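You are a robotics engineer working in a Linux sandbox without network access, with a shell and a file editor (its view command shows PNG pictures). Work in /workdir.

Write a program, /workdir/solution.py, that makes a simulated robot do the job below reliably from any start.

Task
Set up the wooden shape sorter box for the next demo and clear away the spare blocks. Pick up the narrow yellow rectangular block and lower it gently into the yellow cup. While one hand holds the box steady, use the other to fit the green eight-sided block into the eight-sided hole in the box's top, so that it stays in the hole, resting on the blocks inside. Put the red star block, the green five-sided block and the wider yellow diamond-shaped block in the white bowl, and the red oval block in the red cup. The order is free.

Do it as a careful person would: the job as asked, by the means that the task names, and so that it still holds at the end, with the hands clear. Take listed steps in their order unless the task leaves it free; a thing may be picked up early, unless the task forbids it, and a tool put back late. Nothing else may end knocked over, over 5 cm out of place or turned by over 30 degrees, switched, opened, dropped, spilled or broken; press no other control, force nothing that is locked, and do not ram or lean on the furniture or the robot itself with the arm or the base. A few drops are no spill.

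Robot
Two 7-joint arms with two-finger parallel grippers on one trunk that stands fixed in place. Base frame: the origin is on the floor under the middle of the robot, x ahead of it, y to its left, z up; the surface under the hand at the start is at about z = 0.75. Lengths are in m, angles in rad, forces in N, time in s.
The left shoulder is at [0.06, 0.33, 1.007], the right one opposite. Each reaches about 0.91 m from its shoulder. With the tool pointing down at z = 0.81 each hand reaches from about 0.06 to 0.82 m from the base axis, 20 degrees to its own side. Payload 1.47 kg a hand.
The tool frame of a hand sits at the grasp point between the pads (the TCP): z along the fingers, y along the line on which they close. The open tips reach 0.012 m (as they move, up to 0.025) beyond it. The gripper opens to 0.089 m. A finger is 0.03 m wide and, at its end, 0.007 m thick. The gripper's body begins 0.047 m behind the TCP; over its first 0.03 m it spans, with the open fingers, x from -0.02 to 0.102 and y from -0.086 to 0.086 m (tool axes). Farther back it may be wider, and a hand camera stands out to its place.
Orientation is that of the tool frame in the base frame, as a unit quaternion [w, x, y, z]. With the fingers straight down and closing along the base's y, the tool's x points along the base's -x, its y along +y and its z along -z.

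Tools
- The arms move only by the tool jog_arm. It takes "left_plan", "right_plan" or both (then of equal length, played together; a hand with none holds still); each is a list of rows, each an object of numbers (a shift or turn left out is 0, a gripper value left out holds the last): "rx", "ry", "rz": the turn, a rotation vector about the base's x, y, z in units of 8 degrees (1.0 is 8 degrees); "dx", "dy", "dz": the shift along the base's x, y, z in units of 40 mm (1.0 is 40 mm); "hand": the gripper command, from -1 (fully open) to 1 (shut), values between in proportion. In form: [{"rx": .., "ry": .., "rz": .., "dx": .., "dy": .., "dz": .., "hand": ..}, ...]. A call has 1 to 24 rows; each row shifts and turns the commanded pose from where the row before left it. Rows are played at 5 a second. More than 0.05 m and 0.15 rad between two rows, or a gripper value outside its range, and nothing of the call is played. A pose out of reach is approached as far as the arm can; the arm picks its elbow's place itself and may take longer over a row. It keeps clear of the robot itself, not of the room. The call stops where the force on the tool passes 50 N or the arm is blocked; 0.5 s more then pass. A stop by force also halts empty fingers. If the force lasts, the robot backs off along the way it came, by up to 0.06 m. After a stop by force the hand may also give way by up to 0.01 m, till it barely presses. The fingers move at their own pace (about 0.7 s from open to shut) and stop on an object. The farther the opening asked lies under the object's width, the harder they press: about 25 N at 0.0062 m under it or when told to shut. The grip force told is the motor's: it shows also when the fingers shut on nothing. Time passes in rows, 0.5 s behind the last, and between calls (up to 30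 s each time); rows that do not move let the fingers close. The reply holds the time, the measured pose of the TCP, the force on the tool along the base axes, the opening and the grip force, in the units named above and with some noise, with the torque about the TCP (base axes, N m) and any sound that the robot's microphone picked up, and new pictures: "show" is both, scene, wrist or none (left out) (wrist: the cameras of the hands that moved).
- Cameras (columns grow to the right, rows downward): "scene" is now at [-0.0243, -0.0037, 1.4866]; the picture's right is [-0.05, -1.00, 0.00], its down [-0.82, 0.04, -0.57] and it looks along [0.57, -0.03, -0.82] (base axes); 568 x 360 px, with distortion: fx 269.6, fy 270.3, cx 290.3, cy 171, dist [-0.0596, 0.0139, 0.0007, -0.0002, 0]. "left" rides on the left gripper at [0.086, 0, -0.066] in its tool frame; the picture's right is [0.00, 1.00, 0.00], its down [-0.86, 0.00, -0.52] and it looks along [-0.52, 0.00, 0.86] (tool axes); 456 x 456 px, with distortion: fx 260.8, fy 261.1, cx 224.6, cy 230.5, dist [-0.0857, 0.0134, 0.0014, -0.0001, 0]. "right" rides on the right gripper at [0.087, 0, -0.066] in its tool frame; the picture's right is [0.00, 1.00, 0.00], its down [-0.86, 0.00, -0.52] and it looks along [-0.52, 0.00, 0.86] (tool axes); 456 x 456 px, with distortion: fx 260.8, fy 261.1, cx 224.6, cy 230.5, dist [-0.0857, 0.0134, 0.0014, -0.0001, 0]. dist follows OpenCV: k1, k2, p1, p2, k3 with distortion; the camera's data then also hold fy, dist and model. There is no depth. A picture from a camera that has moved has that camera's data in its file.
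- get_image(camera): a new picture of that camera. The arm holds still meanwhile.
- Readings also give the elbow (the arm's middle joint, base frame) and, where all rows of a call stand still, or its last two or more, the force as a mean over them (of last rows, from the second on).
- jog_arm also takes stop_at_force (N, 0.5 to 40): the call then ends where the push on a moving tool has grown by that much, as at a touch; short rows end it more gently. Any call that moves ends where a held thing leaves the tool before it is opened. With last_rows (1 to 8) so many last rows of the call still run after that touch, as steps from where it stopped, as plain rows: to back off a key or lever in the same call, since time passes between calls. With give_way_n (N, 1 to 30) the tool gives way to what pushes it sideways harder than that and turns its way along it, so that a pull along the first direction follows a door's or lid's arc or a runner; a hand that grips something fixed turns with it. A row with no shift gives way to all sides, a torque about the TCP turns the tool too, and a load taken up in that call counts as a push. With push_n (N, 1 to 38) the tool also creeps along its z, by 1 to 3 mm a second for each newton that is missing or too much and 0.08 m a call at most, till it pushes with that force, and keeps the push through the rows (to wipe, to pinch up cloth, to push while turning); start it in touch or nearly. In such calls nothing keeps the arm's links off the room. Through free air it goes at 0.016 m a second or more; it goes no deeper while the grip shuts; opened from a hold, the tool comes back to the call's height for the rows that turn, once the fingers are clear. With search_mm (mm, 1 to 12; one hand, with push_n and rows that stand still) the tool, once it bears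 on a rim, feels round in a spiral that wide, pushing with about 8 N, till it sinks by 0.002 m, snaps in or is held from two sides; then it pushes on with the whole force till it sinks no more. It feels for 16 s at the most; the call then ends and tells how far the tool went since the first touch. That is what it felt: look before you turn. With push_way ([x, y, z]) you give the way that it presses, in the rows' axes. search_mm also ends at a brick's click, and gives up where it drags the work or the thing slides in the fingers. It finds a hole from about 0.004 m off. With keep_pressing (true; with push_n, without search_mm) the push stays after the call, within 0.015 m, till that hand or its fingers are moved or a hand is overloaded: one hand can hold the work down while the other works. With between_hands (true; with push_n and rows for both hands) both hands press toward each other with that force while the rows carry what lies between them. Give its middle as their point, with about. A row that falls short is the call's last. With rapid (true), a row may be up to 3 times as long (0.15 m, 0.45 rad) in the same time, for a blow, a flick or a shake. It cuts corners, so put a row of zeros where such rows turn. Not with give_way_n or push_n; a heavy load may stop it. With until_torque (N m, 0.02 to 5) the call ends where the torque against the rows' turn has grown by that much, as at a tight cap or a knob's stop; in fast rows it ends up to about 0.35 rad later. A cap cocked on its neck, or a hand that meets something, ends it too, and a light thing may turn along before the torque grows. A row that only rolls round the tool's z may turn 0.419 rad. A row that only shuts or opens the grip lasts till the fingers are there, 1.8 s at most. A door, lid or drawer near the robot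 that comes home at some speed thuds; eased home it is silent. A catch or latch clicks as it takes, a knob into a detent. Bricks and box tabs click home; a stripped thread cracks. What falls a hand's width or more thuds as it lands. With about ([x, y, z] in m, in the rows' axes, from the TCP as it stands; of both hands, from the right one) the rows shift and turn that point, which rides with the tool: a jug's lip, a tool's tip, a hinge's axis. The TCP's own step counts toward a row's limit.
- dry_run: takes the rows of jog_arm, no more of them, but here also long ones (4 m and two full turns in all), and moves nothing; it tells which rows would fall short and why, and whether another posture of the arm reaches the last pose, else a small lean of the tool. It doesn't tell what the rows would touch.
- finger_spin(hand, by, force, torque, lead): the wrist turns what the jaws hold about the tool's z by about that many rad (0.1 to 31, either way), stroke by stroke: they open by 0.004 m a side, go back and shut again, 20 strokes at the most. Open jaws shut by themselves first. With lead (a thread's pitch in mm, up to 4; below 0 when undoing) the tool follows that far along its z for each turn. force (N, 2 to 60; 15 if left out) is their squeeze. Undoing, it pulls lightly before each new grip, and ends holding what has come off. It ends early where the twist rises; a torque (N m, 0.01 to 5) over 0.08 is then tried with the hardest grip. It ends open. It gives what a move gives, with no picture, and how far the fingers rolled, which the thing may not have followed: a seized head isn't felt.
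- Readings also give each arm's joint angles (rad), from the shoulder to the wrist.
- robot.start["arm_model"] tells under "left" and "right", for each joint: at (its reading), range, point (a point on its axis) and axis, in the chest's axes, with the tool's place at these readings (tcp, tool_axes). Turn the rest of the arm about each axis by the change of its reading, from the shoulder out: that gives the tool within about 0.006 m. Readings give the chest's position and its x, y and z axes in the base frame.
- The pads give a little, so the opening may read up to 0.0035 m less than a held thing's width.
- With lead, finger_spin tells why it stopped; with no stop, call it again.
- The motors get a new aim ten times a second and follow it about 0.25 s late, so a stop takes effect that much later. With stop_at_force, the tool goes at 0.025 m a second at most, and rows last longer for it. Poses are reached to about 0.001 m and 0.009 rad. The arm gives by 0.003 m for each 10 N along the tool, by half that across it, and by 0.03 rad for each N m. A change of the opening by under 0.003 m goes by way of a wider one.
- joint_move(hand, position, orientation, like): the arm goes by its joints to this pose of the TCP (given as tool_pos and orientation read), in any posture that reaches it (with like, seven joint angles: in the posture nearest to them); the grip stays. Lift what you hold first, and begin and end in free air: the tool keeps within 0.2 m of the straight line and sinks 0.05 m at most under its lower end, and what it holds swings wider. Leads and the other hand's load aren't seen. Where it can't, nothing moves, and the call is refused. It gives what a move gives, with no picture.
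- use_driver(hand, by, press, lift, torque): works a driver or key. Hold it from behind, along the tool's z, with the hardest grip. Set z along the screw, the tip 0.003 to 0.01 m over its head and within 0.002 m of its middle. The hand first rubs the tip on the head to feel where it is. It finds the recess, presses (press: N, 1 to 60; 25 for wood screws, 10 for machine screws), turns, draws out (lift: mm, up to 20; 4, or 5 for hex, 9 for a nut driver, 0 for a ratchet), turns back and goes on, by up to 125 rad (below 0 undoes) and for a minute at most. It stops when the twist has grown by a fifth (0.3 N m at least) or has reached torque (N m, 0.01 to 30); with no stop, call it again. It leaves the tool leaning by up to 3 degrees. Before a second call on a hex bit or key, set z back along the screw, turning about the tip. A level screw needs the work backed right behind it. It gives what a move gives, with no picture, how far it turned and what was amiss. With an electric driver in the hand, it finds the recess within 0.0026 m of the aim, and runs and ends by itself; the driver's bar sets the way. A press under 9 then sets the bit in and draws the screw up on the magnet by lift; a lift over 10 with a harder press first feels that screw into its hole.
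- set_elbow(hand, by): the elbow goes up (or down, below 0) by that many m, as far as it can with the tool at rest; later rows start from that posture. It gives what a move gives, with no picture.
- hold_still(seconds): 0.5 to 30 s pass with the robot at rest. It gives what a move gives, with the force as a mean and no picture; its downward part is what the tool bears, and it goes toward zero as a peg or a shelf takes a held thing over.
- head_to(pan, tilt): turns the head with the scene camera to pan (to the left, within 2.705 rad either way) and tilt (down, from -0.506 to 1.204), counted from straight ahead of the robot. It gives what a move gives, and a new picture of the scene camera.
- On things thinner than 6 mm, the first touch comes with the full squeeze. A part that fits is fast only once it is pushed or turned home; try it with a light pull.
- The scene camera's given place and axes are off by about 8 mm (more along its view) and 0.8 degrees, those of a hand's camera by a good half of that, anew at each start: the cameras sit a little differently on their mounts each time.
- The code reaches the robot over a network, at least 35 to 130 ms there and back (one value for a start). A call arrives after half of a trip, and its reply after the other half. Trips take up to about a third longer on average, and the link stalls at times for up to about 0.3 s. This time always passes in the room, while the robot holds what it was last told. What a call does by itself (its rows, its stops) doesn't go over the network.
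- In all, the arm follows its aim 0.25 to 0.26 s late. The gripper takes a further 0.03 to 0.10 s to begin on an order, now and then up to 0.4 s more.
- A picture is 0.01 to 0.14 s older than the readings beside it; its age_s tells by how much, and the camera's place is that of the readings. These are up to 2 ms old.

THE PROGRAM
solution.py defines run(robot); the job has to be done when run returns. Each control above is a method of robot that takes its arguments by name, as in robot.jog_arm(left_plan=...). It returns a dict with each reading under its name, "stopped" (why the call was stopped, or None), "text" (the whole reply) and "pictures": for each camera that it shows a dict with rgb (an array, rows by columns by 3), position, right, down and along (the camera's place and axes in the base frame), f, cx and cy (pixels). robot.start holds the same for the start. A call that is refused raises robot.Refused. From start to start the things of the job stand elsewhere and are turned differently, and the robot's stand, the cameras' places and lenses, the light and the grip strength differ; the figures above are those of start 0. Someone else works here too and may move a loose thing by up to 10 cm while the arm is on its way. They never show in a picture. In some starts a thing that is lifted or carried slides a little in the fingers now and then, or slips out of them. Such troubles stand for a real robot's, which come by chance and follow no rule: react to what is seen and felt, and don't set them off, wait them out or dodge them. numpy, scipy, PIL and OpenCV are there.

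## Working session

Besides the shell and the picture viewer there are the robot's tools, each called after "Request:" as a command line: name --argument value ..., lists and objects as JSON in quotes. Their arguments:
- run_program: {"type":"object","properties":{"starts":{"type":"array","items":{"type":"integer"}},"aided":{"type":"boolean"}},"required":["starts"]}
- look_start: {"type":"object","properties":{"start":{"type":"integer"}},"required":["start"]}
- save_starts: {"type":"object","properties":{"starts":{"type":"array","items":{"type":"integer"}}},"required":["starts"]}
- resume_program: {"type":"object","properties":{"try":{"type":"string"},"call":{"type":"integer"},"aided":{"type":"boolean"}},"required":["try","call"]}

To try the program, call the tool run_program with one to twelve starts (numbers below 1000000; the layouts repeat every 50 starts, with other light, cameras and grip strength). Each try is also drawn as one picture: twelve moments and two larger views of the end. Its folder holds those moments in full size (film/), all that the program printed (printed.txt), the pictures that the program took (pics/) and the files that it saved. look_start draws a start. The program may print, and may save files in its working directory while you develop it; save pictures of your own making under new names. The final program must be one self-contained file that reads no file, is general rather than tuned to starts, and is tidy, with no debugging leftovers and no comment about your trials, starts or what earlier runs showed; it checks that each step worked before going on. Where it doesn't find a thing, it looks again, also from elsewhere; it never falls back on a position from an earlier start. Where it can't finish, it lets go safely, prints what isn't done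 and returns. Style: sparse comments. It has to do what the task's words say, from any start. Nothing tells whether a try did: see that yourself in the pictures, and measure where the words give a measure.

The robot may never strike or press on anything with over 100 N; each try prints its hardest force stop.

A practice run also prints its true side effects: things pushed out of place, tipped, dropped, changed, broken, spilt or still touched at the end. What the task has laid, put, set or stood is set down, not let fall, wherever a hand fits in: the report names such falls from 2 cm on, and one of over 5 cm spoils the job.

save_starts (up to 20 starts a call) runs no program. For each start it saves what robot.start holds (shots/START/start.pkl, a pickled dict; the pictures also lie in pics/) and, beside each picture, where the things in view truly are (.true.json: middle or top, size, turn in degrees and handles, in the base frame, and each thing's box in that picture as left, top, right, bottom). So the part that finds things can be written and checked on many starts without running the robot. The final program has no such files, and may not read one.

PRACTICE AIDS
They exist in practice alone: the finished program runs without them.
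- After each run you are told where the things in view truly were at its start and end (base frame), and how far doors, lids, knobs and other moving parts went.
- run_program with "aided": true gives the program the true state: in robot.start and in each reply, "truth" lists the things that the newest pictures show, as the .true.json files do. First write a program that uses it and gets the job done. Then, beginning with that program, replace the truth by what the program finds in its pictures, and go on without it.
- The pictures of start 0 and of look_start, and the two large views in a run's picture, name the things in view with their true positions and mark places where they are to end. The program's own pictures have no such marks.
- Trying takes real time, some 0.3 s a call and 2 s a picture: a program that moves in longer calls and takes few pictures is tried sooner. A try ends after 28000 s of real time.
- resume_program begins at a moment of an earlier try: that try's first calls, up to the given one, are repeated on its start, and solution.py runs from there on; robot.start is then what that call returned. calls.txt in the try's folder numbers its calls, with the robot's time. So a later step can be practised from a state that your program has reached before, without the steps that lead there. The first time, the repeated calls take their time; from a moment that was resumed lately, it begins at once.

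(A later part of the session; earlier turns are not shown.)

```bash
cd /workdir && cat build.sh && wc -l src/* dev/*.py && cat src/a_head.py src/b_models.py src/c_vision.py
```

```text
#!/bin/bash
cd /workdir; cat src/[a-y]_*.py > solution.py
[ "$1" = dev ] && cat dev/harness.py >> solution.py
python -m py_compile solution.py && rm -rf __pycache__ && wc -l solution.py
    66 src/a_head.py
   127 src/b_models.py
   318 src/c_vision.py
   126 src/d_world.py
   218 src/e_arm.py
   214 src/f_plan.py
   293 src/g_job.py
    58 dev/ba.py
    17 dev/ba2.py
    13 dev/cam0.py
    54 dev/col.py
    95 dev/collect.py
     3 dev/data.py
    22 dev/f1.py
    42 dev/f2.py
    16 dev/grid.py
    76 dev/harness.py
    34 dev/lib.py
    11 dev/mont.py
    27 dev/p1.py
    12 dev/p2.py
    21 dev/t1.py
    16 dev/t2.py
    21 dev/t3.py
    26 dev/t4.py
    28 dev/t5.py
    38 dev/t6.py
    25 dev/t7.py
    19 dev/t8.py
    19 dev/top.py
     7 dev/truth.py
  2062 total
"""Shape sorter job: clear the spare blocks into the cups and the bowl, and seat the octagon in its hole."""
import itertools

import cv2
import numpy as np
from scipy.ndimage import map_coordinates
from scipy.spatial.transform import Rotation

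TABLE = 0.75
UP = np.array([0.0, 0.0, 1.0])


def turn(vectors):
    vectors = np.array(vectors, float)
    return Rotation.from_rotvec(vectors.reshape(-1, 3)).as_matrix().reshape(vectors.shape + (3,))


def about_z(angle):
    return turn(np.multiply.outer(angle, UP))


def wrap(angle, period=2 * np.pi):
    return (angle + period / 2) % period - period / 2


def heading(angle):
    return np.stack([np.cos(angle), np.sin(angle)], -1)


def bearing(vectors):
    return np.arctan2(vectors[..., 1], vectors[..., 0])


def norm(vectors):
    return np.linalg.norm(vectors, axis=-1)


def unit(vectors):
    return vectors / np.maximum(norm(vectors), 1e-9)[..., None]


def dot(a, b):
    return (a * b).sum(-1)


def excess(value, limit, scale):
    """A cost that is nothing up to the limit and one at scale beyond it."""
    return np.maximum((value - limit) / scale, 0) ** 2


def at_height(points, z):
    points = np.asarray(points, float)
    return np.concatenate([points[..., :2], np.full(points.shape[:-1] + (1,), z)], -1)


def ring(count, radii, phase=0.0):
    return heading(phase + np.arange(count) * 2 * np.pi / count) * np.resize(radii, count)[:, None]


def along_lines(starts, ends, spacing):
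    """Evenly spaced points on line segments, with each one's direction and segment."""
    counts = np.maximum(1, np.round(norm(ends - starts) / spacing)).astype(int)
    which = np.repeat(np.arange(len(starts)), counts)
    share = np.concatenate([(np.arange(n) + 0.5) / n for n in counts])
    ways = (ends - starts)[which]
    return starts[which] + share[:, None] * ways, unit(ways), which


# ---------------------------------------------------------------- the things

class Shape:
    """A prism or cone about its own z.

    grips: the directions in which the pads close on it; faces: the sides that it can lie on;
    cavity: the radii and heights of a vessel's inside."""

    def __init__(self, colour, outline, period=0.0, grips=(), faces=(0,), height=0.04, taper=1.0, cavity=None):
        self.colour, self.outline, self.period, self.height, self.cavity = colour, outline, period, height, cavity
        self.radius = norm(outline).max()
        self.grips = np.r_[at_height(heading(np.array(grips, float)), 0), [UP]]
        self.top, self.foot = at_height(outline, height / 2), at_height(outline * taper, -height / 2)
        self.corners = np.r_[self.top, self.foot]
        self.next = np.roll(np.arange(len(outline)), -1)
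        self.sides = unit(np.cross(self.foot - self.top, self.top[self.next] - self.top))
        self.convex = cv2.isContourConvex(outline.astype(np.float32))
        downs = [self.sides[face] if self.convex else self.sides[face] + self.sides[face + 1] for face in faces]
        self.lying = [turn([0, np.pi / 2, 0]) @ about_z(-bearing(down)) for down in downs]

    def edges(self, eye, spacing):
        """Points, directions and silhouette flags of the edges that are seen from eye (own frame)."""
        side = dot(eye - self.top, self.sides) > 0
        lines = []
        for loop, sign in ((self.top, 1), (self.foot, -1)):
            faced = sign * eye[2] > self.height / 2
            for i in np.flatnonzero(side | faced):
                lines.append((*(loop[i], loop[self.next[i]])[::sign if faced else -sign], side[i] != faced))
        for i in np.flatnonzero(side != np.roll(side, 1)):
            lines.append((*(self.top[i], self.foot[i])[::1 if side[i] else -1], True))
        if self.cavity:
            lines = [line for line in lines if line[2]]
            if self.colour != "white":
                lip = at_height(unit(self.outline) * self.cavity[0][-1], self.height / 2)
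                lines += [(a, b, False) for a, b in zip(lip, lip[self.next])]
        starts, ends, outer = map(np.array, zip(*lines))
        points, ways, which = along_lines(starts, ends, spacing)
        outer = outer[which]
        if self.convex:
            return points, ways, outer
        toward = unit(eye - points)
        seen = ~self.contains(points[:, None] + np.arange(0.003, 0.05, 0.004)[:, None] * toward[:, None]).any(1)
        beside = points + 0.0015 * np.cross(ways, toward)
        outer &= ~self.contains(beside[:, None] - np.arange(0, 0.06, 0.003)[:, None] * toward[:, None]).any(1)
        return points[seen], ways[seen], outer[seen]

    def contains(self, points):
        count = len(self.outline)
        i = np.floor((bearing(points) - bearing(self.outline[0])) / (2 * np.pi) * count).astype(int) % count
        return (dot(points - self.top[i], self.sides[i]) < 0) & (np.abs(points[..., 2]) < self.height / 2)


SQUARE = ring(4, np.sqrt(2), np.pi / 4)
QUARTER, FIFTH, EIGHTH = np.pi / 2, 2 * np.pi / 5, np.pi / 4
SHAPES = {
    "box": Shape("wood", SQUARE * [0.071, 0.07], height=0.143),
    "bowl": Shape("white", ring(40, 0.069), height=0.056, taper=0.55,
                  cavity=([0.028, 0.04, 0.05, 0.059, 0.066], [0.007, 0.011, 0.019, 0.032, 0.056])),
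    "yellow cup": Shape("yellow", ring(32, 0.035), height=0.059, taper=0.88, cavity=([0.028, 0.0325], [0.004, 0.059])),
    "red cup": Shape("red", ring(32, 0.0398), height=0.062, taper=0.89, cavity=([0.032, 0.0372], [0.004, 0.062])),
    "rectangle": Shape("yellow", SQUARE * [0.0115, 0.0185], np.pi, [0, QUARTER], faces=(0, 1)),
    "oval": Shape("red", ring(24, 1, -np.pi / 24) * [0.015, 0.022], np.pi, [0, QUARTER]),
    "diamond": Shape("yellow", ring(4, [0.0238, 0.0195]), np.pi, [0.884, -0.884], faces=(0, 1)),
    "star": Shape("red", ring(10, [0.0206, 0.0108], QUARTER), FIFTH, QUARTER + np.arange(5) * FIFTH),
    "pentagon": Shape("green", ring(5, 0.0189, QUARTER), FIFTH, QUARTER + np.arange(5) * FIFTH),
    "octagon": Shape("green", ring(8, 0.0175, EIGHTH / 2), EIGHTH, np.arange(4) * EIGHTH),
}
GOALS = {"rectangle": "yellow cup", "oval": "red cup", "diamond": "bowl", "star": "bowl", "pentagon": "bowl",
         "octagon": "box"}
VESSELS = ("bowl", "yellow cup", "red cup")
BOX_TOP = TABLE + SHAPES["box"].height
SEAT = BOX_TOP - 0.036  # the top of the blocks under the eight-sided hole
HOLE = np.array([-0.0279, -0.0315])
HOLES = [ring(8, 0.0194, EIGHTH / 2) + HOLE, SQUARE * 0.0154 + [-0.029, 0.0291],
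         ring(10, [0.0243, 0.0115], 0.481) + [0.0282, 0.0092]]


class Thing:
    """A shape at a pose; score tells how well it matched its picture, spread how far off it may be."""

    def __init__(self, name, centre, axes=np.eye(3), score=0.0, spread=0.003):
        self.name, self.shape = name, SHAPES[name]
        self.centre, self.axes, self.score, self.spread = np.array(centre, float), axes, score, spread
        self.corners = self.to_base(self.shape.corners)
        self.bottom, self.top = self.corners[:, 2].min(), self.corners[:, 2].max()

    @classmethod
    def resting(cls, name, place, axes=np.eye(3), level=TABLE, score=0.0):
        return cls(name, at_height(place, level - (SHAPES[name].corners @ axes[2]).min()), axes, score)

    @property
    def sure(self):
        return self.score > (0.55 if self.name == "box" else 0.68 if self.name in VESSELS else 0.33)

    @property
    def upright(self):
        return abs(self.axes[2, 2]) > 0.8

    def to_base(self, points):
        return points @ self.axes.T + self.centre

    def to_own(self, points):
        return (points - self.centre) @ self.axes

    def moved(self, shift, spin=(0, 0, 0)):
        return Thing(self.name, self.centre + shift, turn(spin) @ self.axes, self.score, self.spread)

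    def beside(self, points):
        """How far points lie outside this thing's footprint."""
        ways = ring(16, 1, bearing(self.axes[:, 0 if self.upright else 2]))
        return (points[..., :2] @ ways.T - (self.corners[:, :2] @ ways.T).max(0)).max(-1)

    def floor(self, points):
        """The height at which this thing bears something at points."""
        if self.shape.cavity:
            return TABLE + np.interp(norm(points[..., :2] - self.centre[:2]), *self.shape.cavity)
        return self.top

    def room(self, points, entered=False):
        """How far points are from this thing, taken as a column; an entered vessel is hollow."""
        side, above = self.beside(points), points[..., 2] - self.top
        if self.shape.cavity:
            inner = np.interp(points[..., 2] - TABLE, *self.shape.cavity[::-1])
            side = np.where(entered, np.maximum(inner - norm(points[..., :2] - self.centre[:2]), side - 0.03), side)
        return np.where((side > 0) & (above > 0), np.hypot(side, above), np.maximum(side, above))


# ---------------------------------------------------------------- seeing

CELL = 0.003
GRID = np.stack(np.meshgrid(np.arange(0.15, 1.0, CELL), np.arange(-0.66, 0.6, CELL), indexing="ij"), -1)
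ON_LEVEL = np.diag([0.004, 0.004, 0, 0, 0, 0.15])[[0, 1, 5]]
TILTING = np.diag([0.004, 0.004, 0.002, 0.1, 0.1, 0.15])
HOLE_EDGES = along_lines(*(at_height(np.concatenate([np.roll(hole, step, 0) for hole in HOLES]), (BOX_TOP - TABLE) / 2)
                           for step in (1, 0)), 0.0035)[:2]


def disc(radius):
    size = 2 * int(round(radius)) + 1
    return cv2.getStructuringElement(cv2.MORPH_ELLIPSE, (size, size))


def sample(image, pixels):
    return map_coordinates(image, [pixels[..., 1], pixels[..., 0]], order=1, mode="nearest")


def pixel_at(image, pixels):
    index = (pixels + 0.5).astype(int)
    return image[index[..., 1].clip(0, image.shape[0] - 1), index[..., 0].clip(0, image.shape[1] - 1)]


def mean_under(image, kernel):
    return cv2.filter2D(image, -1, kernel.astype(np.float32) / kernel.sum(), borderType=cv2.BORDER_CONSTANT)


def shifts_within(reach, step):
    line = np.arange(-np.ceil(reach / step), np.ceil(reach / step) + 1) * step
    return np.stack(np.meshgrid(line, line), -1).reshape(-1, 1, 2)


def best_of(things):
    return max(things, key=lambda thing: thing.score, default=None)


def camera_pose(picture):
    return np.array(picture["position"], float), np.array([picture[key] for key in ("right", "down", "along")]).T


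class Camera:
    """A lens at a pose; mount corrects that pose (shift and turn, in the camera's own axes)."""

    def __init__(self, lens, origin, axes, mount):
        self.origin, self.axes = origin + axes @ mount[:3], axes @ turn(mount[3:])
        self.focal, self.middle = np.array([lens["f"], lens["fy"]]), np.array([lens["cx"], lens["cy"]])
        self.dist = np.array(lens["dist"], float)

    def project(self, points):
        local = (points - self.origin) @ self.axes
        x, y = np.moveaxis(np.clip(local[..., :2] / np.maximum(local[..., 2:], 1e-3), -2, 2), -1, 0)
        k1, k2, p1, p2, k3 = self.dist
        r = x * x + y * y
        gain = 1 + r * (k1 + r * (k2 + r * k3))
        bent = [x * gain + 2 * p1 * x * y + p2 * (r + 2 * x * x), y * gain + p1 * (r + 2 * y * y) + 2 * p2 * x * y]
        return np.stack(bent, -1) * self.focal + self.middle

    def project_edges(self, points, ways):
        """Pixels, and the normals that point out of an outline that runs anticlockwise as seen."""
        pixels = self.project(points)
        return pixels, unit(self.project(points + 1e-3 * ways) - pixels)[..., ::-1] * [-1, 1]

    def on_level(self, pixel, z):
        flat = cv2.undistortPoints(((pixel - self.middle) / self.focal).reshape(1, 1, 2), np.eye(3), self.dist)
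        ray = self.axes @ np.r_[flat[0, 0], 1]
        return self.origin + ray * (z - self.origin[2]) / min(ray[2], -1e-3)

    def scale(self, point):
        """Pixels to the metre at a point."""
        return self.focal[0] / max((point - self.origin) @ self.axes[:, 2], 0.05)

    def spread(self, point):
        return 0.02 * norm(point - self.origin)


class View(Camera):
    """A picture with its colour masks; blind marks what the hands and nearer things hide."""

    def __init__(self, picture, mount, hand_parts=()):
        super().__init__(picture, *camera_pose(picture), mount)
        self.rgb = cv2.GaussianBlur(picture["rgb"].astype(np.float32), (0, 0), 0.6)
        self.light = self.rgb[..., :2].mean(2)
        self.blind = self.hands = self.silhouette(hand_parts, 3)
        hue, sat, val = cv2.split(cv2.cvtColor(self.rgb / 255, cv2.COLOR_RGB2HSV))
        hue = (hue + 20) % 360 - 20
        beyond_wood = sat > np.interp(hue, [26, 29, 35, 41, 50, 58], [1.1, 0.9, 0.74, 0.6, 0.5, 0.38])
        masks = {
            "red": (hue < 16) & (sat > np.interp(val, [0.3, 0.8], [0.55, 0.2])) & (val > 0.15),
            "yellow": (hue < 64) & beyond_wood & (val > 0.2),
            "green": ((hue > np.where(val < 0.6, 55, 72)) & (hue < 176) & (val > 0.1)
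                      & (sat > np.interp(val, [0.25, 0.6], [0.4, 0.15]))),
            "white": (sat < 0.17) & (val > 0.45),
        }
        self.masks = {colour: mask.astype(np.float32) for colour, mask in masks.items()}
        gx, gy = (cv2.Sobel(self.rgb, -1, dx, 1 - dx, scale=1 / 8) for dx in (1, 0))
        self.tensor = np.dstack([dot(gx, gx), dot(gx, gy), dot(gy, gy)])

    def silhouette(self, bodies, grow=0):
        """The mask of convex bodies, each given by its corners."""
        mask = np.zeros(self.light.shape, np.uint8)
        for corners in bodies:
            if ((corners - self.origin) @ self.axes[:, 2]).min() > 0.005:
                cv2.fillConvexPoly(mask, cv2.convexHull(np.round(self.project(corners)).astype(np.int32)), 1)
        return cv2.dilate(mask, disc(grow)) > 0

    def hide(self, things):
        self.blind = self.hands | self.silhouette([thing.corners for thing in things], 2)

    def shows(self, pixels):
        inside = ((pixels > 3) & (pixels < np.array(self.blind.shape[::-1]) - 4)).all(-1)
        return inside & ~pixel_at(self.blind, pixels)

    def edges_of(self, thing):
        if thing.name == "box":
            return (*HOLE_EDGES, None)
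        return thing.shape.edges(thing.to_own(self.origin), max(0.002, 4 / self.scale(thing.centre)))

    def trace(self, thing, edges):
        return self.project_edges(thing.to_base(edges[0]), edges[1] @ thing.axes.T)

    def shown(self, thing):
        """The share of a thing's outline that this view would show."""
        return self.shows(self.trace(thing, self.edges_of(thing))[0]).mean()

    def from_above(self, image, z):
        pixels = self.project(at_height(GRID, z)).astype(np.float32)
        return cv2.remap(image * ~self.blind, pixels[..., 0], pixels[..., 1], cv2.INTER_LINEAR)

    def change_across(self, pixels, normals):
        """The squared change of colour across the normals, and in all."""
        xx, xy, yy = np.moveaxis(pixel_at(self.tensor, pixels), -1, 0)
        nx, ny = normals[..., 0], normals[..., 1]
        return xx * nx * nx + 2 * xy * nx * ny + yy * ny * ny, xx + yy

    def rate(self, pixels, normals, outer, colour, edginess, for_colour):
        """The mean over an outline of edginess, plus for_colour where its colour is inside and not outside."""
        inside, outside = (pixel_at(self.masks[colour], pixels + step * normals) for step in (-2.5, 2.5))
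        value = edginess + for_colour * np.where(outer, inside - 2 * outside, inside)
        weight = np.where(outer, 1.0, 0.6)
        seen = weight * self.shows(pixels)
        return dot(value, seen) / np.maximum(seen.sum(-1), 0.35 * weight.sum())

    def agreement(self, pixels, normals, outer, colour):
        """A lenient score for an outline, or a batch of them."""
        across, total = self.change_across(pixels, normals)
        strength = np.sqrt(np.maximum(2 * across - total, 0))
        return self.rate(pixels, normals, outer, colour, strength / (strength + 8), 0.25)

    def likeness(self, pixels, normals, outer, colour):
        """A strict score, which tells like shapes apart."""
        across, total = self.change_across(pixels, normals)
        offsets, strength = nearest_edges(self.rgb, pixels, normals, 2)
        edginess = np.exp(-offsets ** 2) * (across / (total + 2)) ** 6 * strength / (strength + 10)
        return self.rate(pixels, normals, outer, colour, edginess, 0.15)


def nearest_edges(image, pixels, normals, reach):
    """The clearest edge within reach along each normal: its offset and strength. In grey, rising edges only."""
    offsets = np.arange(-reach - 1, reach + 1.01, 0.5)
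    lines = pixels[:, None] + offsets[:, None] * normals[:, None]
    aside = (normals[:, ::-1] * [1, -1])[:, None]
    planes = np.moveaxis(np.atleast_3d(image), -1, 0)
    profile = np.stack([sum(sample(plane, lines + k * aside) for k in (-1, 0, 1)) / 3 for plane in planes], -1)
    step = profile[:, 3:] - profile[:, :-3]
    step = step[..., 0] if image.ndim == 2 else norm(step)
    offsets = offsets[:-3] + 0.75
    best = np.clip((step * np.exp(-0.5 * (offsets / reach) ** 2)).argmax(1), 1, len(offsets) - 2)
    a, b, c = (step[np.arange(len(step)), best + k] for k in (-1, 0, 1))
    return offsets[best] + 0.5 * np.clip(0.5 * (a - c) / np.minimum(a - 2 * b + c, -1e-6), -1, 1), b


def lock_on(image, shows, model, freedoms, reaches, start=0.0):
    """The shift and turn x that lay model(x) -> (pixels, normals) on the picture's edges, and the share that fits.

    Each row of freedoms is a likely shift and turn."""
    x = np.zeros(len(freedoms)) + start
    for reach in reaches:
        pixels, normals = model(x @ freedoms)
        offsets, strength = nearest_edges(image, pixels, normals, reach)
        seen = shows(pixels)
        weight = seen * np.clip(strength / 24, 0, 1) * (strength > 8)
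        slopes = np.stack([dot(model(x @ freedoms + step / 100)[0] - pixels, normals) * 100 for step in freedoms], 1)
        change, miss = np.zeros(len(x)), offsets
        for _ in range(6):
            weighted = slopes.T * (weight / (1 + (miss / (0.35 * reach)) ** 2))
            change = np.linalg.solve(weighted @ slopes + np.eye(len(x)), weighted @ offsets - x)
            miss = offsets - slopes @ change
        x = x + change
    return x @ freedoms, np.sum((weight > 0) & (np.abs(miss) < 1)) / max(seen.sum(), 0.25 * len(seen))


def rising_shift(image, shows, pixels, normals, reach):
    """The shift in pixels that lays an outline best on edges from dark to light."""
    shifts = shifts_within(reach, 1.5)
    inside, outside = (pixel_at(image, pixels + shifts + step * normals) for step in (-1.5, 1.5))
    return shifts[dot(np.clip(outside - inside, -40, 40), shows(pixels + shifts)).argmax(), 0]


def slide(view, thing, reach):
    """The thing, shifted on its level by up to reach to where its outline agrees best with the picture."""
    edges = view.edges_of(thing)
    pixels, normals = view.trace(thing, edges)
    anchor = at_height(thing.centre, BOX_TOP) if thing.name == "box" else thing.centre
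    reach *= view.scale(anchor)
    if thing.name == "box":
        shift, score = rising_shift(view.light, view.shows, pixels, normals, reach), 0.0
    else:
        shifts = shifts_within(reach, np.clip(reach / 6, 1, 3))
        scores = view.agreement(pixels + shifts, normals, edges[2], thing.shape.colour)
        shift, score = shifts[scores.argmax(), 0], scores.max()
    return Thing(thing.name, thing.centre + view.on_level(view.project(anchor) + shift, anchor[2]) - anchor,
                 thing.axes, score)


def refine(view, thing, freedoms=ON_LEVEL):
    """The thing, fitted to the picture's edges and scored; the box goes by the holes in its top."""
    image = view.light if thing.name == "box" else view.rgb
    if thing.name in VESSELS:
        freedoms = freedoms[:2]
    for reaches in ((4, 3), (2, 1.5)):
        edges = view.edges_of(thing)
        x, share = lock_on(image, view.shows, lambda x: view.trace(thing.moved(x[:3], x[3:]), edges), freedoms, reaches)
        thing = thing.moved(x[:3], x[3:])
    if thing.name == "box":
        thing.score = share
    else:
        rate = view.agreement if thing.name in VESSELS else view.likeness
        thing.score = rate(*view.trace(thing, edges), edges[2], thing.shape.colour)
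    thing.spread = view.spread(thing.centre)
    return thing


def fit_block(view, name, place, level, freedoms=ON_LEVEL):
    """The block as it best explains what is seen near a place, standing or else lying."""
    shape, fits = SHAPES[name], []
    for lying, rest in enumerate([np.eye(3)] + shape.lying):
        period = np.pi if lying else shape.period
        yaws = np.linspace(0, period, int(np.ceil(period / 0.16)), endpoint=False)
        tries = [slide(view, Thing.resting(name, place, about_z(yaw) @ rest, level), 0.014) for yaw in yaws]
        for thing in sorted(tries, key=lambda t: -t.score)[:2 if lying else 3]:
            fits.append(refine(view, thing, freedoms))
            fits[-1].score -= 0.04 * bool(lying)
        if best_of(fits).score > 0.6:
            break
    return best_of(fits)


def fit_held(view, block, tool):
    """A held block, which may have slid or swung between the pads since it was last seen."""
    x, y, z = tool.T
    freedoms = np.array([[*0.002 * x, 0, 0, 0], [*0.002 * z, 0, 0, 0], [*0.0005 * y, 0, 0, 0],
                         [0, 0, 0, *0.03 * y], [0, 0, 0, *0.03 * z], [0, 0, 0, *0.01 * x]])
    shifts = (shifts_within(0.012, 0.0015) + [0, 0.004]) @ np.array([x, z])
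    tries = []
    for swing in np.linspace(-0.6, 0.6, 13):
        swung = block.moved(0, swing * y)
        points, ways, outer = view.edges_of(swung)
        outlines = view.project_edges(swung.to_base(points) + shifts, ways @ swung.axes.T)
        scores = view.agreement(*outlines, outer, block.shape.colour)
        tries.append(Thing(block.name, swung.centre + shifts[scores.argmax(), 0], swung.axes, scores.max()))
    kept = refine(view, block, freedoms)
    slid = best_of(refine(view, thing, freedoms) for thing in sorted(tries, key=lambda t: -t.score)[:3])
    return slid if slid.score > kept.score + 0.04 else kept


def find_vessel(view, name):
    """The likeliest cup or bowl in the picture."""
    shape = SHAPES[name]
    rim, foot = (view.from_above(view.masks[shape.colour], TABLE + z) for z in (shape.height, 0.01))
    around = disc((shape.radius + 0.016) / CELL)
    cv2.circle(around, (len(around) // 2,) * 2, int((shape.radius + 0.006) / CELL), 0, -1)
    fill = (0.6 * mean_under(rim, disc(0.8 * shape.radius / CELL)) - 0.5 * mean_under(rim, around)
            + 0.4 * mean_under(foot, disc(0.8 * norm(shape.foot[0, :2]) / CELL)))
    fill[np.abs(GRID[..., 1]) > 0.6] = 0
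    fits = []
    while fill.max() > 0.3 and len(fits) < 3:
        place = GRID[np.unravel_index(fill.argmax(), fill.shape)]
        fill[norm(GRID - place) < shape.radius] = 0
        fits.append(refine(view, slide(view, Thing.resting(name, place), 0.014)))
    return best_of(fit for fit in fits if view.shown(fit) > 0.6)


def find_box(view):
    """The likeliest box in the picture, by the holes in its top."""
    top = view.from_above(view.rgb[..., 1:].mean(2), BOX_TOP)
    plate = cv2.morphologyEx(top, cv2.MORPH_CLOSE, disc(0.024 / CELL))
    dark = np.clip((plate - top) / (0.35 * plate + 1), 0, 1) * (plate > 110)
    half = int(0.09 / CELL)

    def stencil(polygons, yaw):
        image = np.zeros((2 * half + 1,) * 2, np.uint8)
        for polygon in polygons:
            cells = (polygon @ about_z(yaw)[:2, :2].T / CELL + half)[:, ::-1]
            cv2.fillPoly(image, [np.round(cells * 16).astype(np.int32)], 1, shift=4)
        return image

    tries = []
    for yaw in np.arange(0, 2 * np.pi, np.pi / 24):
        holes = stencil(HOLES, yaw)
        wood = stencil([SQUARE * 0.062], yaw) & (1 - holes)
        score = mean_under(dark, holes) - mean_under(np.maximum(dark, top < 80), wood)
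        tries.append(Thing.resting("box", GRID[np.unravel_index(score.argmax(), score.shape)], about_z(yaw),
                                   score=score.max()))
    tries = [box for box in sorted(tries, key=lambda t: -t.score)[:6] if box.score > 0.15]
    fits = [refine(view, slide(view, box, 0.008)) for box in tries]
    return best_of(fit for fit in fits if view.shown(fit) > 0.7)


def find_patches(mask):
    """The middle pixel and the area of each patch in a mask."""
    mask = cv2.morphologyEx(mask.astype(np.uint8), cv2.MORPH_CLOSE, disc(1))
    mask = cv2.morphologyEx(mask, cv2.MORPH_OPEN, disc(1))
    contours = cv2.findContours(mask, cv2.RETR_EXTERNAL, cv2.CHAIN_APPROX_NONE)[0]
    moments = [cv2.moments(cv2.convexHull(contour)) for contour in contours]
    return [(np.array([m["m10"], m["m01"]]) / m["m00"], m["m00"]) for m in moments if m["m00"] > 12]
```

```bash
cd /workdir && cat src/d_world.py src/e_arm.py
```

```text
# ---------------------------------------------------------------- what stands where

class World:
    """The things as last seen. A thing that is not where it was is forgotten till a picture shows it again."""

    def __init__(self):
        self.things, self.done, self.held, self.last_seen = {}, {}, None, {}

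    def missing(self):
        return [name for name in SHAPES if name not in {*self.things, *self.done, self.held}]

    def contents(self, goal):
        """The blocks put into a vessel or the box; they are kept in its frame, so they move with it."""
        holder = self.things.get(goal)
        return [Thing(name, holder.to_base(block.centre), holder.axes @ block.axes)
                for name, block in self.done.items() if holder and GOALS[name] == goal]

    def obstacles(self):
        return [*self.things.values(), *self.contents("bowl"), *self.contents("box")]

    def stow(self, block):
        holder = self.things[GOALS[block.name]]
        self.things.pop(block.name, None)
        self.done[block.name] = Thing(block.name, holder.to_own(block.centre), holder.axes.T @ block.axes)

    def holder_of(self, block):
        """The vessel that a block is in, or the box that it is on or in."""
        holders = (self.things[name] for name in ("box", *VESSELS) if name in self.things)
        return next((holder for holder in holders if holder.beside(block.centre) < 0), None)

    def in_front(self, view, thing):
        """The things that may hide part of a thing."""
        def distance(other):
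            return norm(other.centre[:2] - view.origin[:2])

        holder = self.holder_of(thing) if thing.name in GOALS else None
        if holder and holder.name == "box":
            return []
        others = [other for other in self.obstacles() if other.name != thing.name and other is not holder]
        if thing.name == "box":
            return [other for other in others if other.top > BOX_TOP]
        return [other for other in others if distance(other) < distance(thing) and thing.beside(other.centre) > 0]

    def see(self, view):
        self.last_seen.update({name: thing.centre for name, thing in self.things.items()})
        for name in SHAPES:
            if name in self.things:
                self.check(view, self.things[name])
            if name in self.missing() and name not in GOALS:
                view.hide([self.things["box"]] if "box" in self.things else [])
                found = find_box(view) if name == "box" else find_vessel(view, name)
                if found and found.sure:
                    self.things[name] = found
        for colour in {SHAPES[name].colour for name in self.missing() if name in GOALS}:
            self.find_blocks(view, colour)

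    def check(self, view, thing):
        view.hide(self.in_front(view, thing))
        shown, spread = view.shown(thing), view.spread(thing.centre)
        if shown < (0.6 if thing.name in GOALS else 0.35):
            return
        holder = self.holder_of(thing) if thing.name in GOALS else None
        fit = best_of(refine(view, start, TILTING if holder and holder.name == "bowl" else ON_LEVEL)
                      for start in (thing, slide(view, thing, thing.spread + spread)))
        if thing.name in GOALS and shown > 0.8 and spread < 0.005 < thing.spread:
            del self.things[thing.name]
            self.identify(view, thing.shape.colour, [(fit.centre if fit.sure else thing.centre, holder)])
        elif fit.sure:
            if spread < 1.25 * thing.spread or norm(fit.centre - thing.centre) > 0.6 * (spread + thing.spread):
                self.things[thing.name] = fit
        elif shown > (0.85 if thing.name in GOALS else 0.5) and spread < max(0.008, 1.25 * thing.spread):
            del self.things[thing.name]

    def find_blocks(self, view, colour):
        """Looks for blocks in the patches of a colour that no known thing explains."""
        known = [thing.corners for thing in self.obstacles() if thing.shape.colour == colour]
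        explained = view.hands | view.silhouette(known, 4)
        box = self.things.get("box")
        if box:
            top = box.corners[:4]
            explained |= view.silhouette([box.corners], 2) & ~view.silhouette([np.r_[top, top + 0.04 * UP]])
            explained |= view.silhouette([box.to_base(at_height(hole, box.shape.height / 2)) for hole in HOLES], 1)
        holders = [self.things[name] for name in ("box", *VESSELS) if name in self.things]
        for pixel, area in find_patches((view.masks[colour] > 0) & ~explained):
            places = []
            for holder in [None, *holders]:
                place = view.on_level(pixel, (holder.floor(holder.centre) if holder else TABLE) + 0.024)
                if holder:
                    borne = holder.beside(place) < 0.005
                else:
                    borne = all(other.beside(place) > 0 for other in holders)
                within = 0.15 < place[0] < 1.0 and abs(place[1]) < 0.62
                if borne and within and 0.00015 < area / view.scale(place) ** 2 < 0.005:
                    places.append((place, holder))
            self.identify(view, colour, places)

    def identify(self, view, colour, places):
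        """Names the block of a colour at one of the places; of two claims to a name, the clearer one keeps it."""
        names = [name for name in GOALS if SHAPES[name].colour == colour and name not in {*self.done, self.held}]
        free = [name for name in names if name not in self.things]
        fits = []
        for (place, holder), name in itertools.product(places, names if free else []):
            level = holder.floor(place) if holder else TABLE
            view.hide(self.in_front(view, Thing.resting(name, place, level=level)))
            fit = fit_block(view, name, place, level, TILTING if holder and holder.name == "bowl" else ON_LEVEL)
            taken = any(other.beside(fit.centre) < 0 for other in self.obstacles() if other.name in GOALS)
            if fit.sure and view.shown(fit) > 0.6 and not taken:
                fits.append(fit)
        for fit in sorted(fits, key=lambda thing: -thing.score):
            rival = self.things.get(fit.name)
            if rival and fit.score - 30 * fit.spread < rival.score - 30 * rival.spread:
                continue
            if rival:
                self.things[free[0]] = Thing(free[0], rival.centre, rival.axes, 0.0, 0.012)
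            self.things[fit.name] = fit
            return

    def review(self, view, goal):
        """Checks the blocks that were put into a goal, and notes where those in the bowl have come to rest."""
        for block in self.contents(goal):
            view.hide([])
            fit = best_of(refine(view, start, TILTING) for start in (block, slide(view, block, 0.012)))
            if fit.sure and goal == "bowl":
                self.stow(fit)


# ---------------------------------------------------------------- the arms
# A pose is [x, y, z, yaw, lean x, lean y]: the tool points down with its camera toward yaw, then leans.

SHOULDER = {"left": np.array([0.06, 0.33, 1.007]), "right": np.array([0.06, -0.33, 1.007])}
UPPER_ARM, FOREARM, WRIST_OFFSET, HAND_LENGTH = 0.2977, 0.3512, 0.076, 0.247
WIDEST, GRASP_PLAY, RELEASE_PLAY = 0.089, 0.016, 0.005
RISE = np.array([0.0, 0.0, 1.0, 0.0, 0.0, 0.0])
BOX_CORNERS = np.array(list(itertools.product((0, 1), repeat=3)))


class Setback(Exception):
    """A step did not go as planned."""


def tool_axes(poses):
    return turn(np.cross(at_height(poses[..., 4:], 0), UP)) @ about_z(poses[..., 3]) * [1, -1, -1]


def poses_from(side, positions, axes, roll=0.0):
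    """Poses whose yaw lies within half a turn of the arm's own bearing plus roll."""
    z = axes[..., 2]
    lean = unit(z[..., :2]) * np.arccos(np.clip(-z[..., 2:], -1, 1))
    yaw = bearing((turn(np.cross(UP, at_height(lean, 0))) @ axes)[..., 0])
    near = bearing(positions - HAND_LENGTH * z - SHOULDER[side]) + roll
    return np.concatenate([positions, (near + wrap(yaw - near))[..., None], lean], -1)


def posture(side, poses):
    """The span from shoulder to wrist, the wrist's bend and the hand's roll, with the elbow up."""
    x, _, z = np.moveaxis(tool_axes(poses), -1, 0)
    flange = poses[..., :3] - HAND_LENGTH * z - SHOULDER[side]
    out = unit(flange - dot(flange, z)[..., None] * z)
    wrist = flange - WRIST_OFFSET * out
    span = norm(wrist)
    fold = np.arccos(np.clip((span ** 2 + FOREARM ** 2 - UPPER_ARM ** 2) / (2 * span * FOREARM), -1, 1))
    slope = (np.arcsin(wrist[..., 2] / span) - fold - 0.22)[..., None]
    forearm = np.cos(slope) * unit(at_height(wrist, 0)) + np.sin(slope) * UP
    roll = np.arctan2(dot(np.cross(x, forearm), z), dot(forearm, x))
    return span, dot(forearm, out), np.maximum(np.abs(roll), np.abs(poses[..., 3] - bearing(flange)))


def strain(side, poses):
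    """How hard poses are on an arm; infinite where it can't take them."""
    span, bend, roll = posture(side, poses)
    cost = (excess(span, 0.61, 0.03) + excess(span, 0.28, -0.06) + excess(bend, 0.55, -0.25)
            + excess(roll, 0, 3) + excess(roll, 2, 0.5))
    return np.where((span < 0.644) & (span > 0.18) & (bend > 0.15) & (roll < 2.7), cost, np.inf)


def within_reach(side, pose):
    """The pose, leaning outward as far as the arm needs to reach it."""
    pose = np.array(pose, float)
    while posture(side, pose)[0] > 0.642 and norm(pose[4:]) < 1.1:
        pose[4:] += 0.02 * unit((pose[:3] - SHOULDER[side])[:2])
    return pose


def tip_length(opening):
    return np.sqrt(0.055 ** 2 - (opening / 2 - 0.0095) ** 2) - 0.0305


def gripper_boxes(opening):
    """Low and high corners of boxes round the fingers (six), their links (two), the body, camera and wrist."""
    w, t = opening / 2, tip_length(opening)
    finger = np.array([[(-0.015, w, t - 0.018), (0.015, w + 0.007, t)],
                       [(-0.015, w, t - 0.04), (0.015, w + 0.0115, t - 0.018)],
                       [(-0.017, w, t - 0.054), (0.017, w + 0.02, t - 0.04)],
                       [(-0.019, 0.6 * w, -0.077), (0.019, w + 0.042, t - 0.054)]])
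    both = np.stack([finger, np.sort(finger * [1, -1, 1], 1)], 1).reshape(-1, 2, 3)
    return np.r_[both, [[(-0.04, -0.06, -0.15), (0.04, 0.06, -0.07)], [(0.02, -0.045, -0.12), (0.105, 0.045, -0.047)],
                        [(-0.045, -0.045, -0.3), (0.045, 0.045, -0.15)]]]


def gripper_points(opening):
    """Points on the edges of the gripper's boxes, and the room that each should keep."""
    points, margins = [], []
    for i, (low, high) in enumerate(gripper_boxes(opening)):
        counts = np.ceil((high - low) / ([0.015, 0.02, 0.006] if i < 6 else 0.03)).astype(int) + 1
        grid = np.array(list(itertools.product(*(np.linspace(0, 1, n) for n in counts))))
        grid = grid[(grid % 1 == 0).sum(1) >= 2]
        points.append(low + grid * (high - low))
        margins.append(np.full(len(grid), 0.0 if i < 6 else 0.008))
    return np.concatenate(points), np.concatenate(margins)


def carry_to(poses, points):
    """Points of the tool frame in the base frame, for each pose."""
    return points @ np.swapaxes(tool_axes(poses), -1, -2) + poses[..., None, :3]


def room_from_gripper(pose, opening, points):
    local = (points - pose[:3]) @ tool_axes(pose)
    low, high = np.swapaxes(gripper_boxes(opening), 0, 1)
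    gaps = np.maximum(low - local[..., None, :], local[..., None, :] - high)
    return (norm(np.maximum(gaps, 0)) + np.minimum(gaps.max(-1), 0)).min(-1)


def waypoints(route, step):
    """Poses along a route, at most step apart."""
    poses = [route[0]]
    for a, b in zip(route, route[1:]):
        count = int(np.ceil(max(norm((b - a)[:3]) / step, norm((b - a)[3:]) / 0.13, 1e-6)))
        poses += list(np.linspace(a, b, count + 1)[1:])
    return np.array(poses)


def finger_edges(opening):
    """Points and directions of the open fingertips' outline, as the hand's own camera sees it."""
    w, t = opening / 2, tip_length(opening) - 0.0014
    starts = np.array([(0.015, 0.0072, -0.014), (0.015, 0.0066, 0), (0.012, -0.0005, -0.0003), (-0.0137, -0.0005, -0.004)])
    ends = np.array([(0.015, 0.0072, -0.002), (0.015, 0.002, 0), (-0.012, -0.0005, -0.0003), (-0.0137, -0.0005, -0.03)])
    starts, ends = starts + [0, w, t], ends + [0, w, t]
    return along_lines(np.r_[starts, ends * [1, -1, 1]], np.r_[ends, starts * [1, -1, 1]], 0.0015)[:2]


class Hand:
    """One arm with its gripper and camera; held is the block that it holds, in the tool frame."""

    def __init__(self, robot, side):
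        self.robot, self.side, self.sign = robot, side, 1 if side == "left" else -1
        self.mount, self.held, self.rest = np.zeros(6), None, None
        self.read(robot.start)

    def read(self, reply):
        def reading(name):
            return np.array(reply[f"{self.side}_{name}"], float)

        self.axes = Rotation.from_quat(np.roll(reading("orientation"), -1)).as_matrix()
        self.pose = poses_from(self.side, reading("tool_pos"), self.axes, self.sign * reading("joint angles")[6])
        self.opening, self.force = float(reading("opening")), reading("ft_force")

    def play(self, rows, **options):
        reply = self.robot.jog_arm(**{f"{self.side}_plan": rows}, **options)
        self.read(reply)
        if self.held and reply["stopped"]:
            self.read(self.robot.hold_still(seconds=0.5))
        if self.held and self.opening < 0.015:
            self.held = None
            raise Setback("it slipped out of the fingers")
        return reply

    def move(self, route, step=0.04, **options):
        """Goes through the poses of a route; tells why it stopped short, if it did."""
        poses = waypoints([self.pose, *route], step)
        axes = tool_axes(poses)
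        turns = Rotation.from_matrix(axes[1:] @ np.swapaxes(axes[:-1], 1, 2)).as_rotvec(degrees=True) / 8
        rows = [dict(zip(("dx", "dy", "dz", "rx", "ry", "rz"), map(float, row)))
                for row in np.c_[np.diff(poses[:, :3], axis=0) / 0.04, turns]]
        rows.append({"dz": 0.0})
        for first in range(0, len(rows), 24):
            stopped = self.play(rows[first:first + 24], **options)["stopped"]
            if stopped:
                return stopped
        return None

    def go(self, route, tolerance=0.005, step=0.04):
        """Goes through a route in free air, and corrects till the end is met."""
        for _ in range(5):
            stopped = self.move(route, step)
            if stopped:
                raise Setback(f"the {self.side} arm was stopped: {stopped}")
            route = route[-1:]
            miss = norm((self.pose - route[0])[:3]) + 0.08 * norm((self.pose - route[0])[3:])
            if miss < tolerance:
                return
        if miss > tolerance + 0.003:
            raise Setback(f"the {self.side} arm fell short")

    def lower(self, pose, force, step=0.005):
        """Feels its way to a pose; tells whether it touched something first."""
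        return self.move([pose], step, stop_at_force=force) is not None

    def grip(self, opening):
        if abs(opening - self.opening) > 0.002:
            self.play([{"hand": float(np.clip(1 - 2 * opening / WIDEST, -1, 1))}])
            self.play([{"dz": 0.0}])

    def release(self):
        """Opens just enough to let go; gives the block as it then stands."""
        block, self.held = self.carried(), None
        self.grip(max(np.ptp(block.corners @ self.axes[:, 1]), self.opening + 0.001) + RELEASE_PLAY)
        return block

    def hold(self, block):
        self.held = Thing(block.name, (block.centre - self.pose[:3]) @ self.axes, self.axes.T @ block.axes)

    def carried(self):
        return Thing(self.held.name, self.pose[:3] + self.axes @ self.held.centre, self.axes @ self.held.axes)

    def parts(self):
        """The corners of the gripper's boxes, in the base frame."""
        return [carry_to(self.pose, low + BOX_CORNERS * (high - low)) for low, high in gripper_boxes(self.opening)]

    def snap(self):
        return self.play([{"dz": 0.0}], show="wrist")["pictures"][self.side]

    def calibrate(self, pictures):
        """Finds how the camera sits on its mount, from pictures of the open fingers; tells whether it could."""
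        origin, axes = camera_pose(pictures[-1])
        light = cv2.GaussianBlur(np.max([picture["rgb"].mean(2) for picture in pictures], 0), (0, 0), 0.6)
        edges = finger_edges(self.opening)

        def model(mount):
            camera = Camera(pictures[0], (origin - self.pose[:3]) @ self.axes, self.axes.T @ axes, mount)
            return camera.project_edges(*edges)

        def everywhere(pixels):
            return np.ones(pixels.shape[:-1], bool)

        right, down = rising_shift(light, everywhere, *model(np.zeros(6)), 21) / pictures[0]["f"]
        spread = np.array([0.004, 0.004, 0.01, 0.017, 0.017, 0.017])
        rough = np.array([-0.1 * right, -0.1 * down, 0, 0, 0, 0]) / spread
        mount, share = lock_on(light, everywhere, model, np.diag(spread), (8, 6, 4, 2, 1.5), rough)
        if share > 0.6:
            self.mount = mount
        return share > 0.8
```

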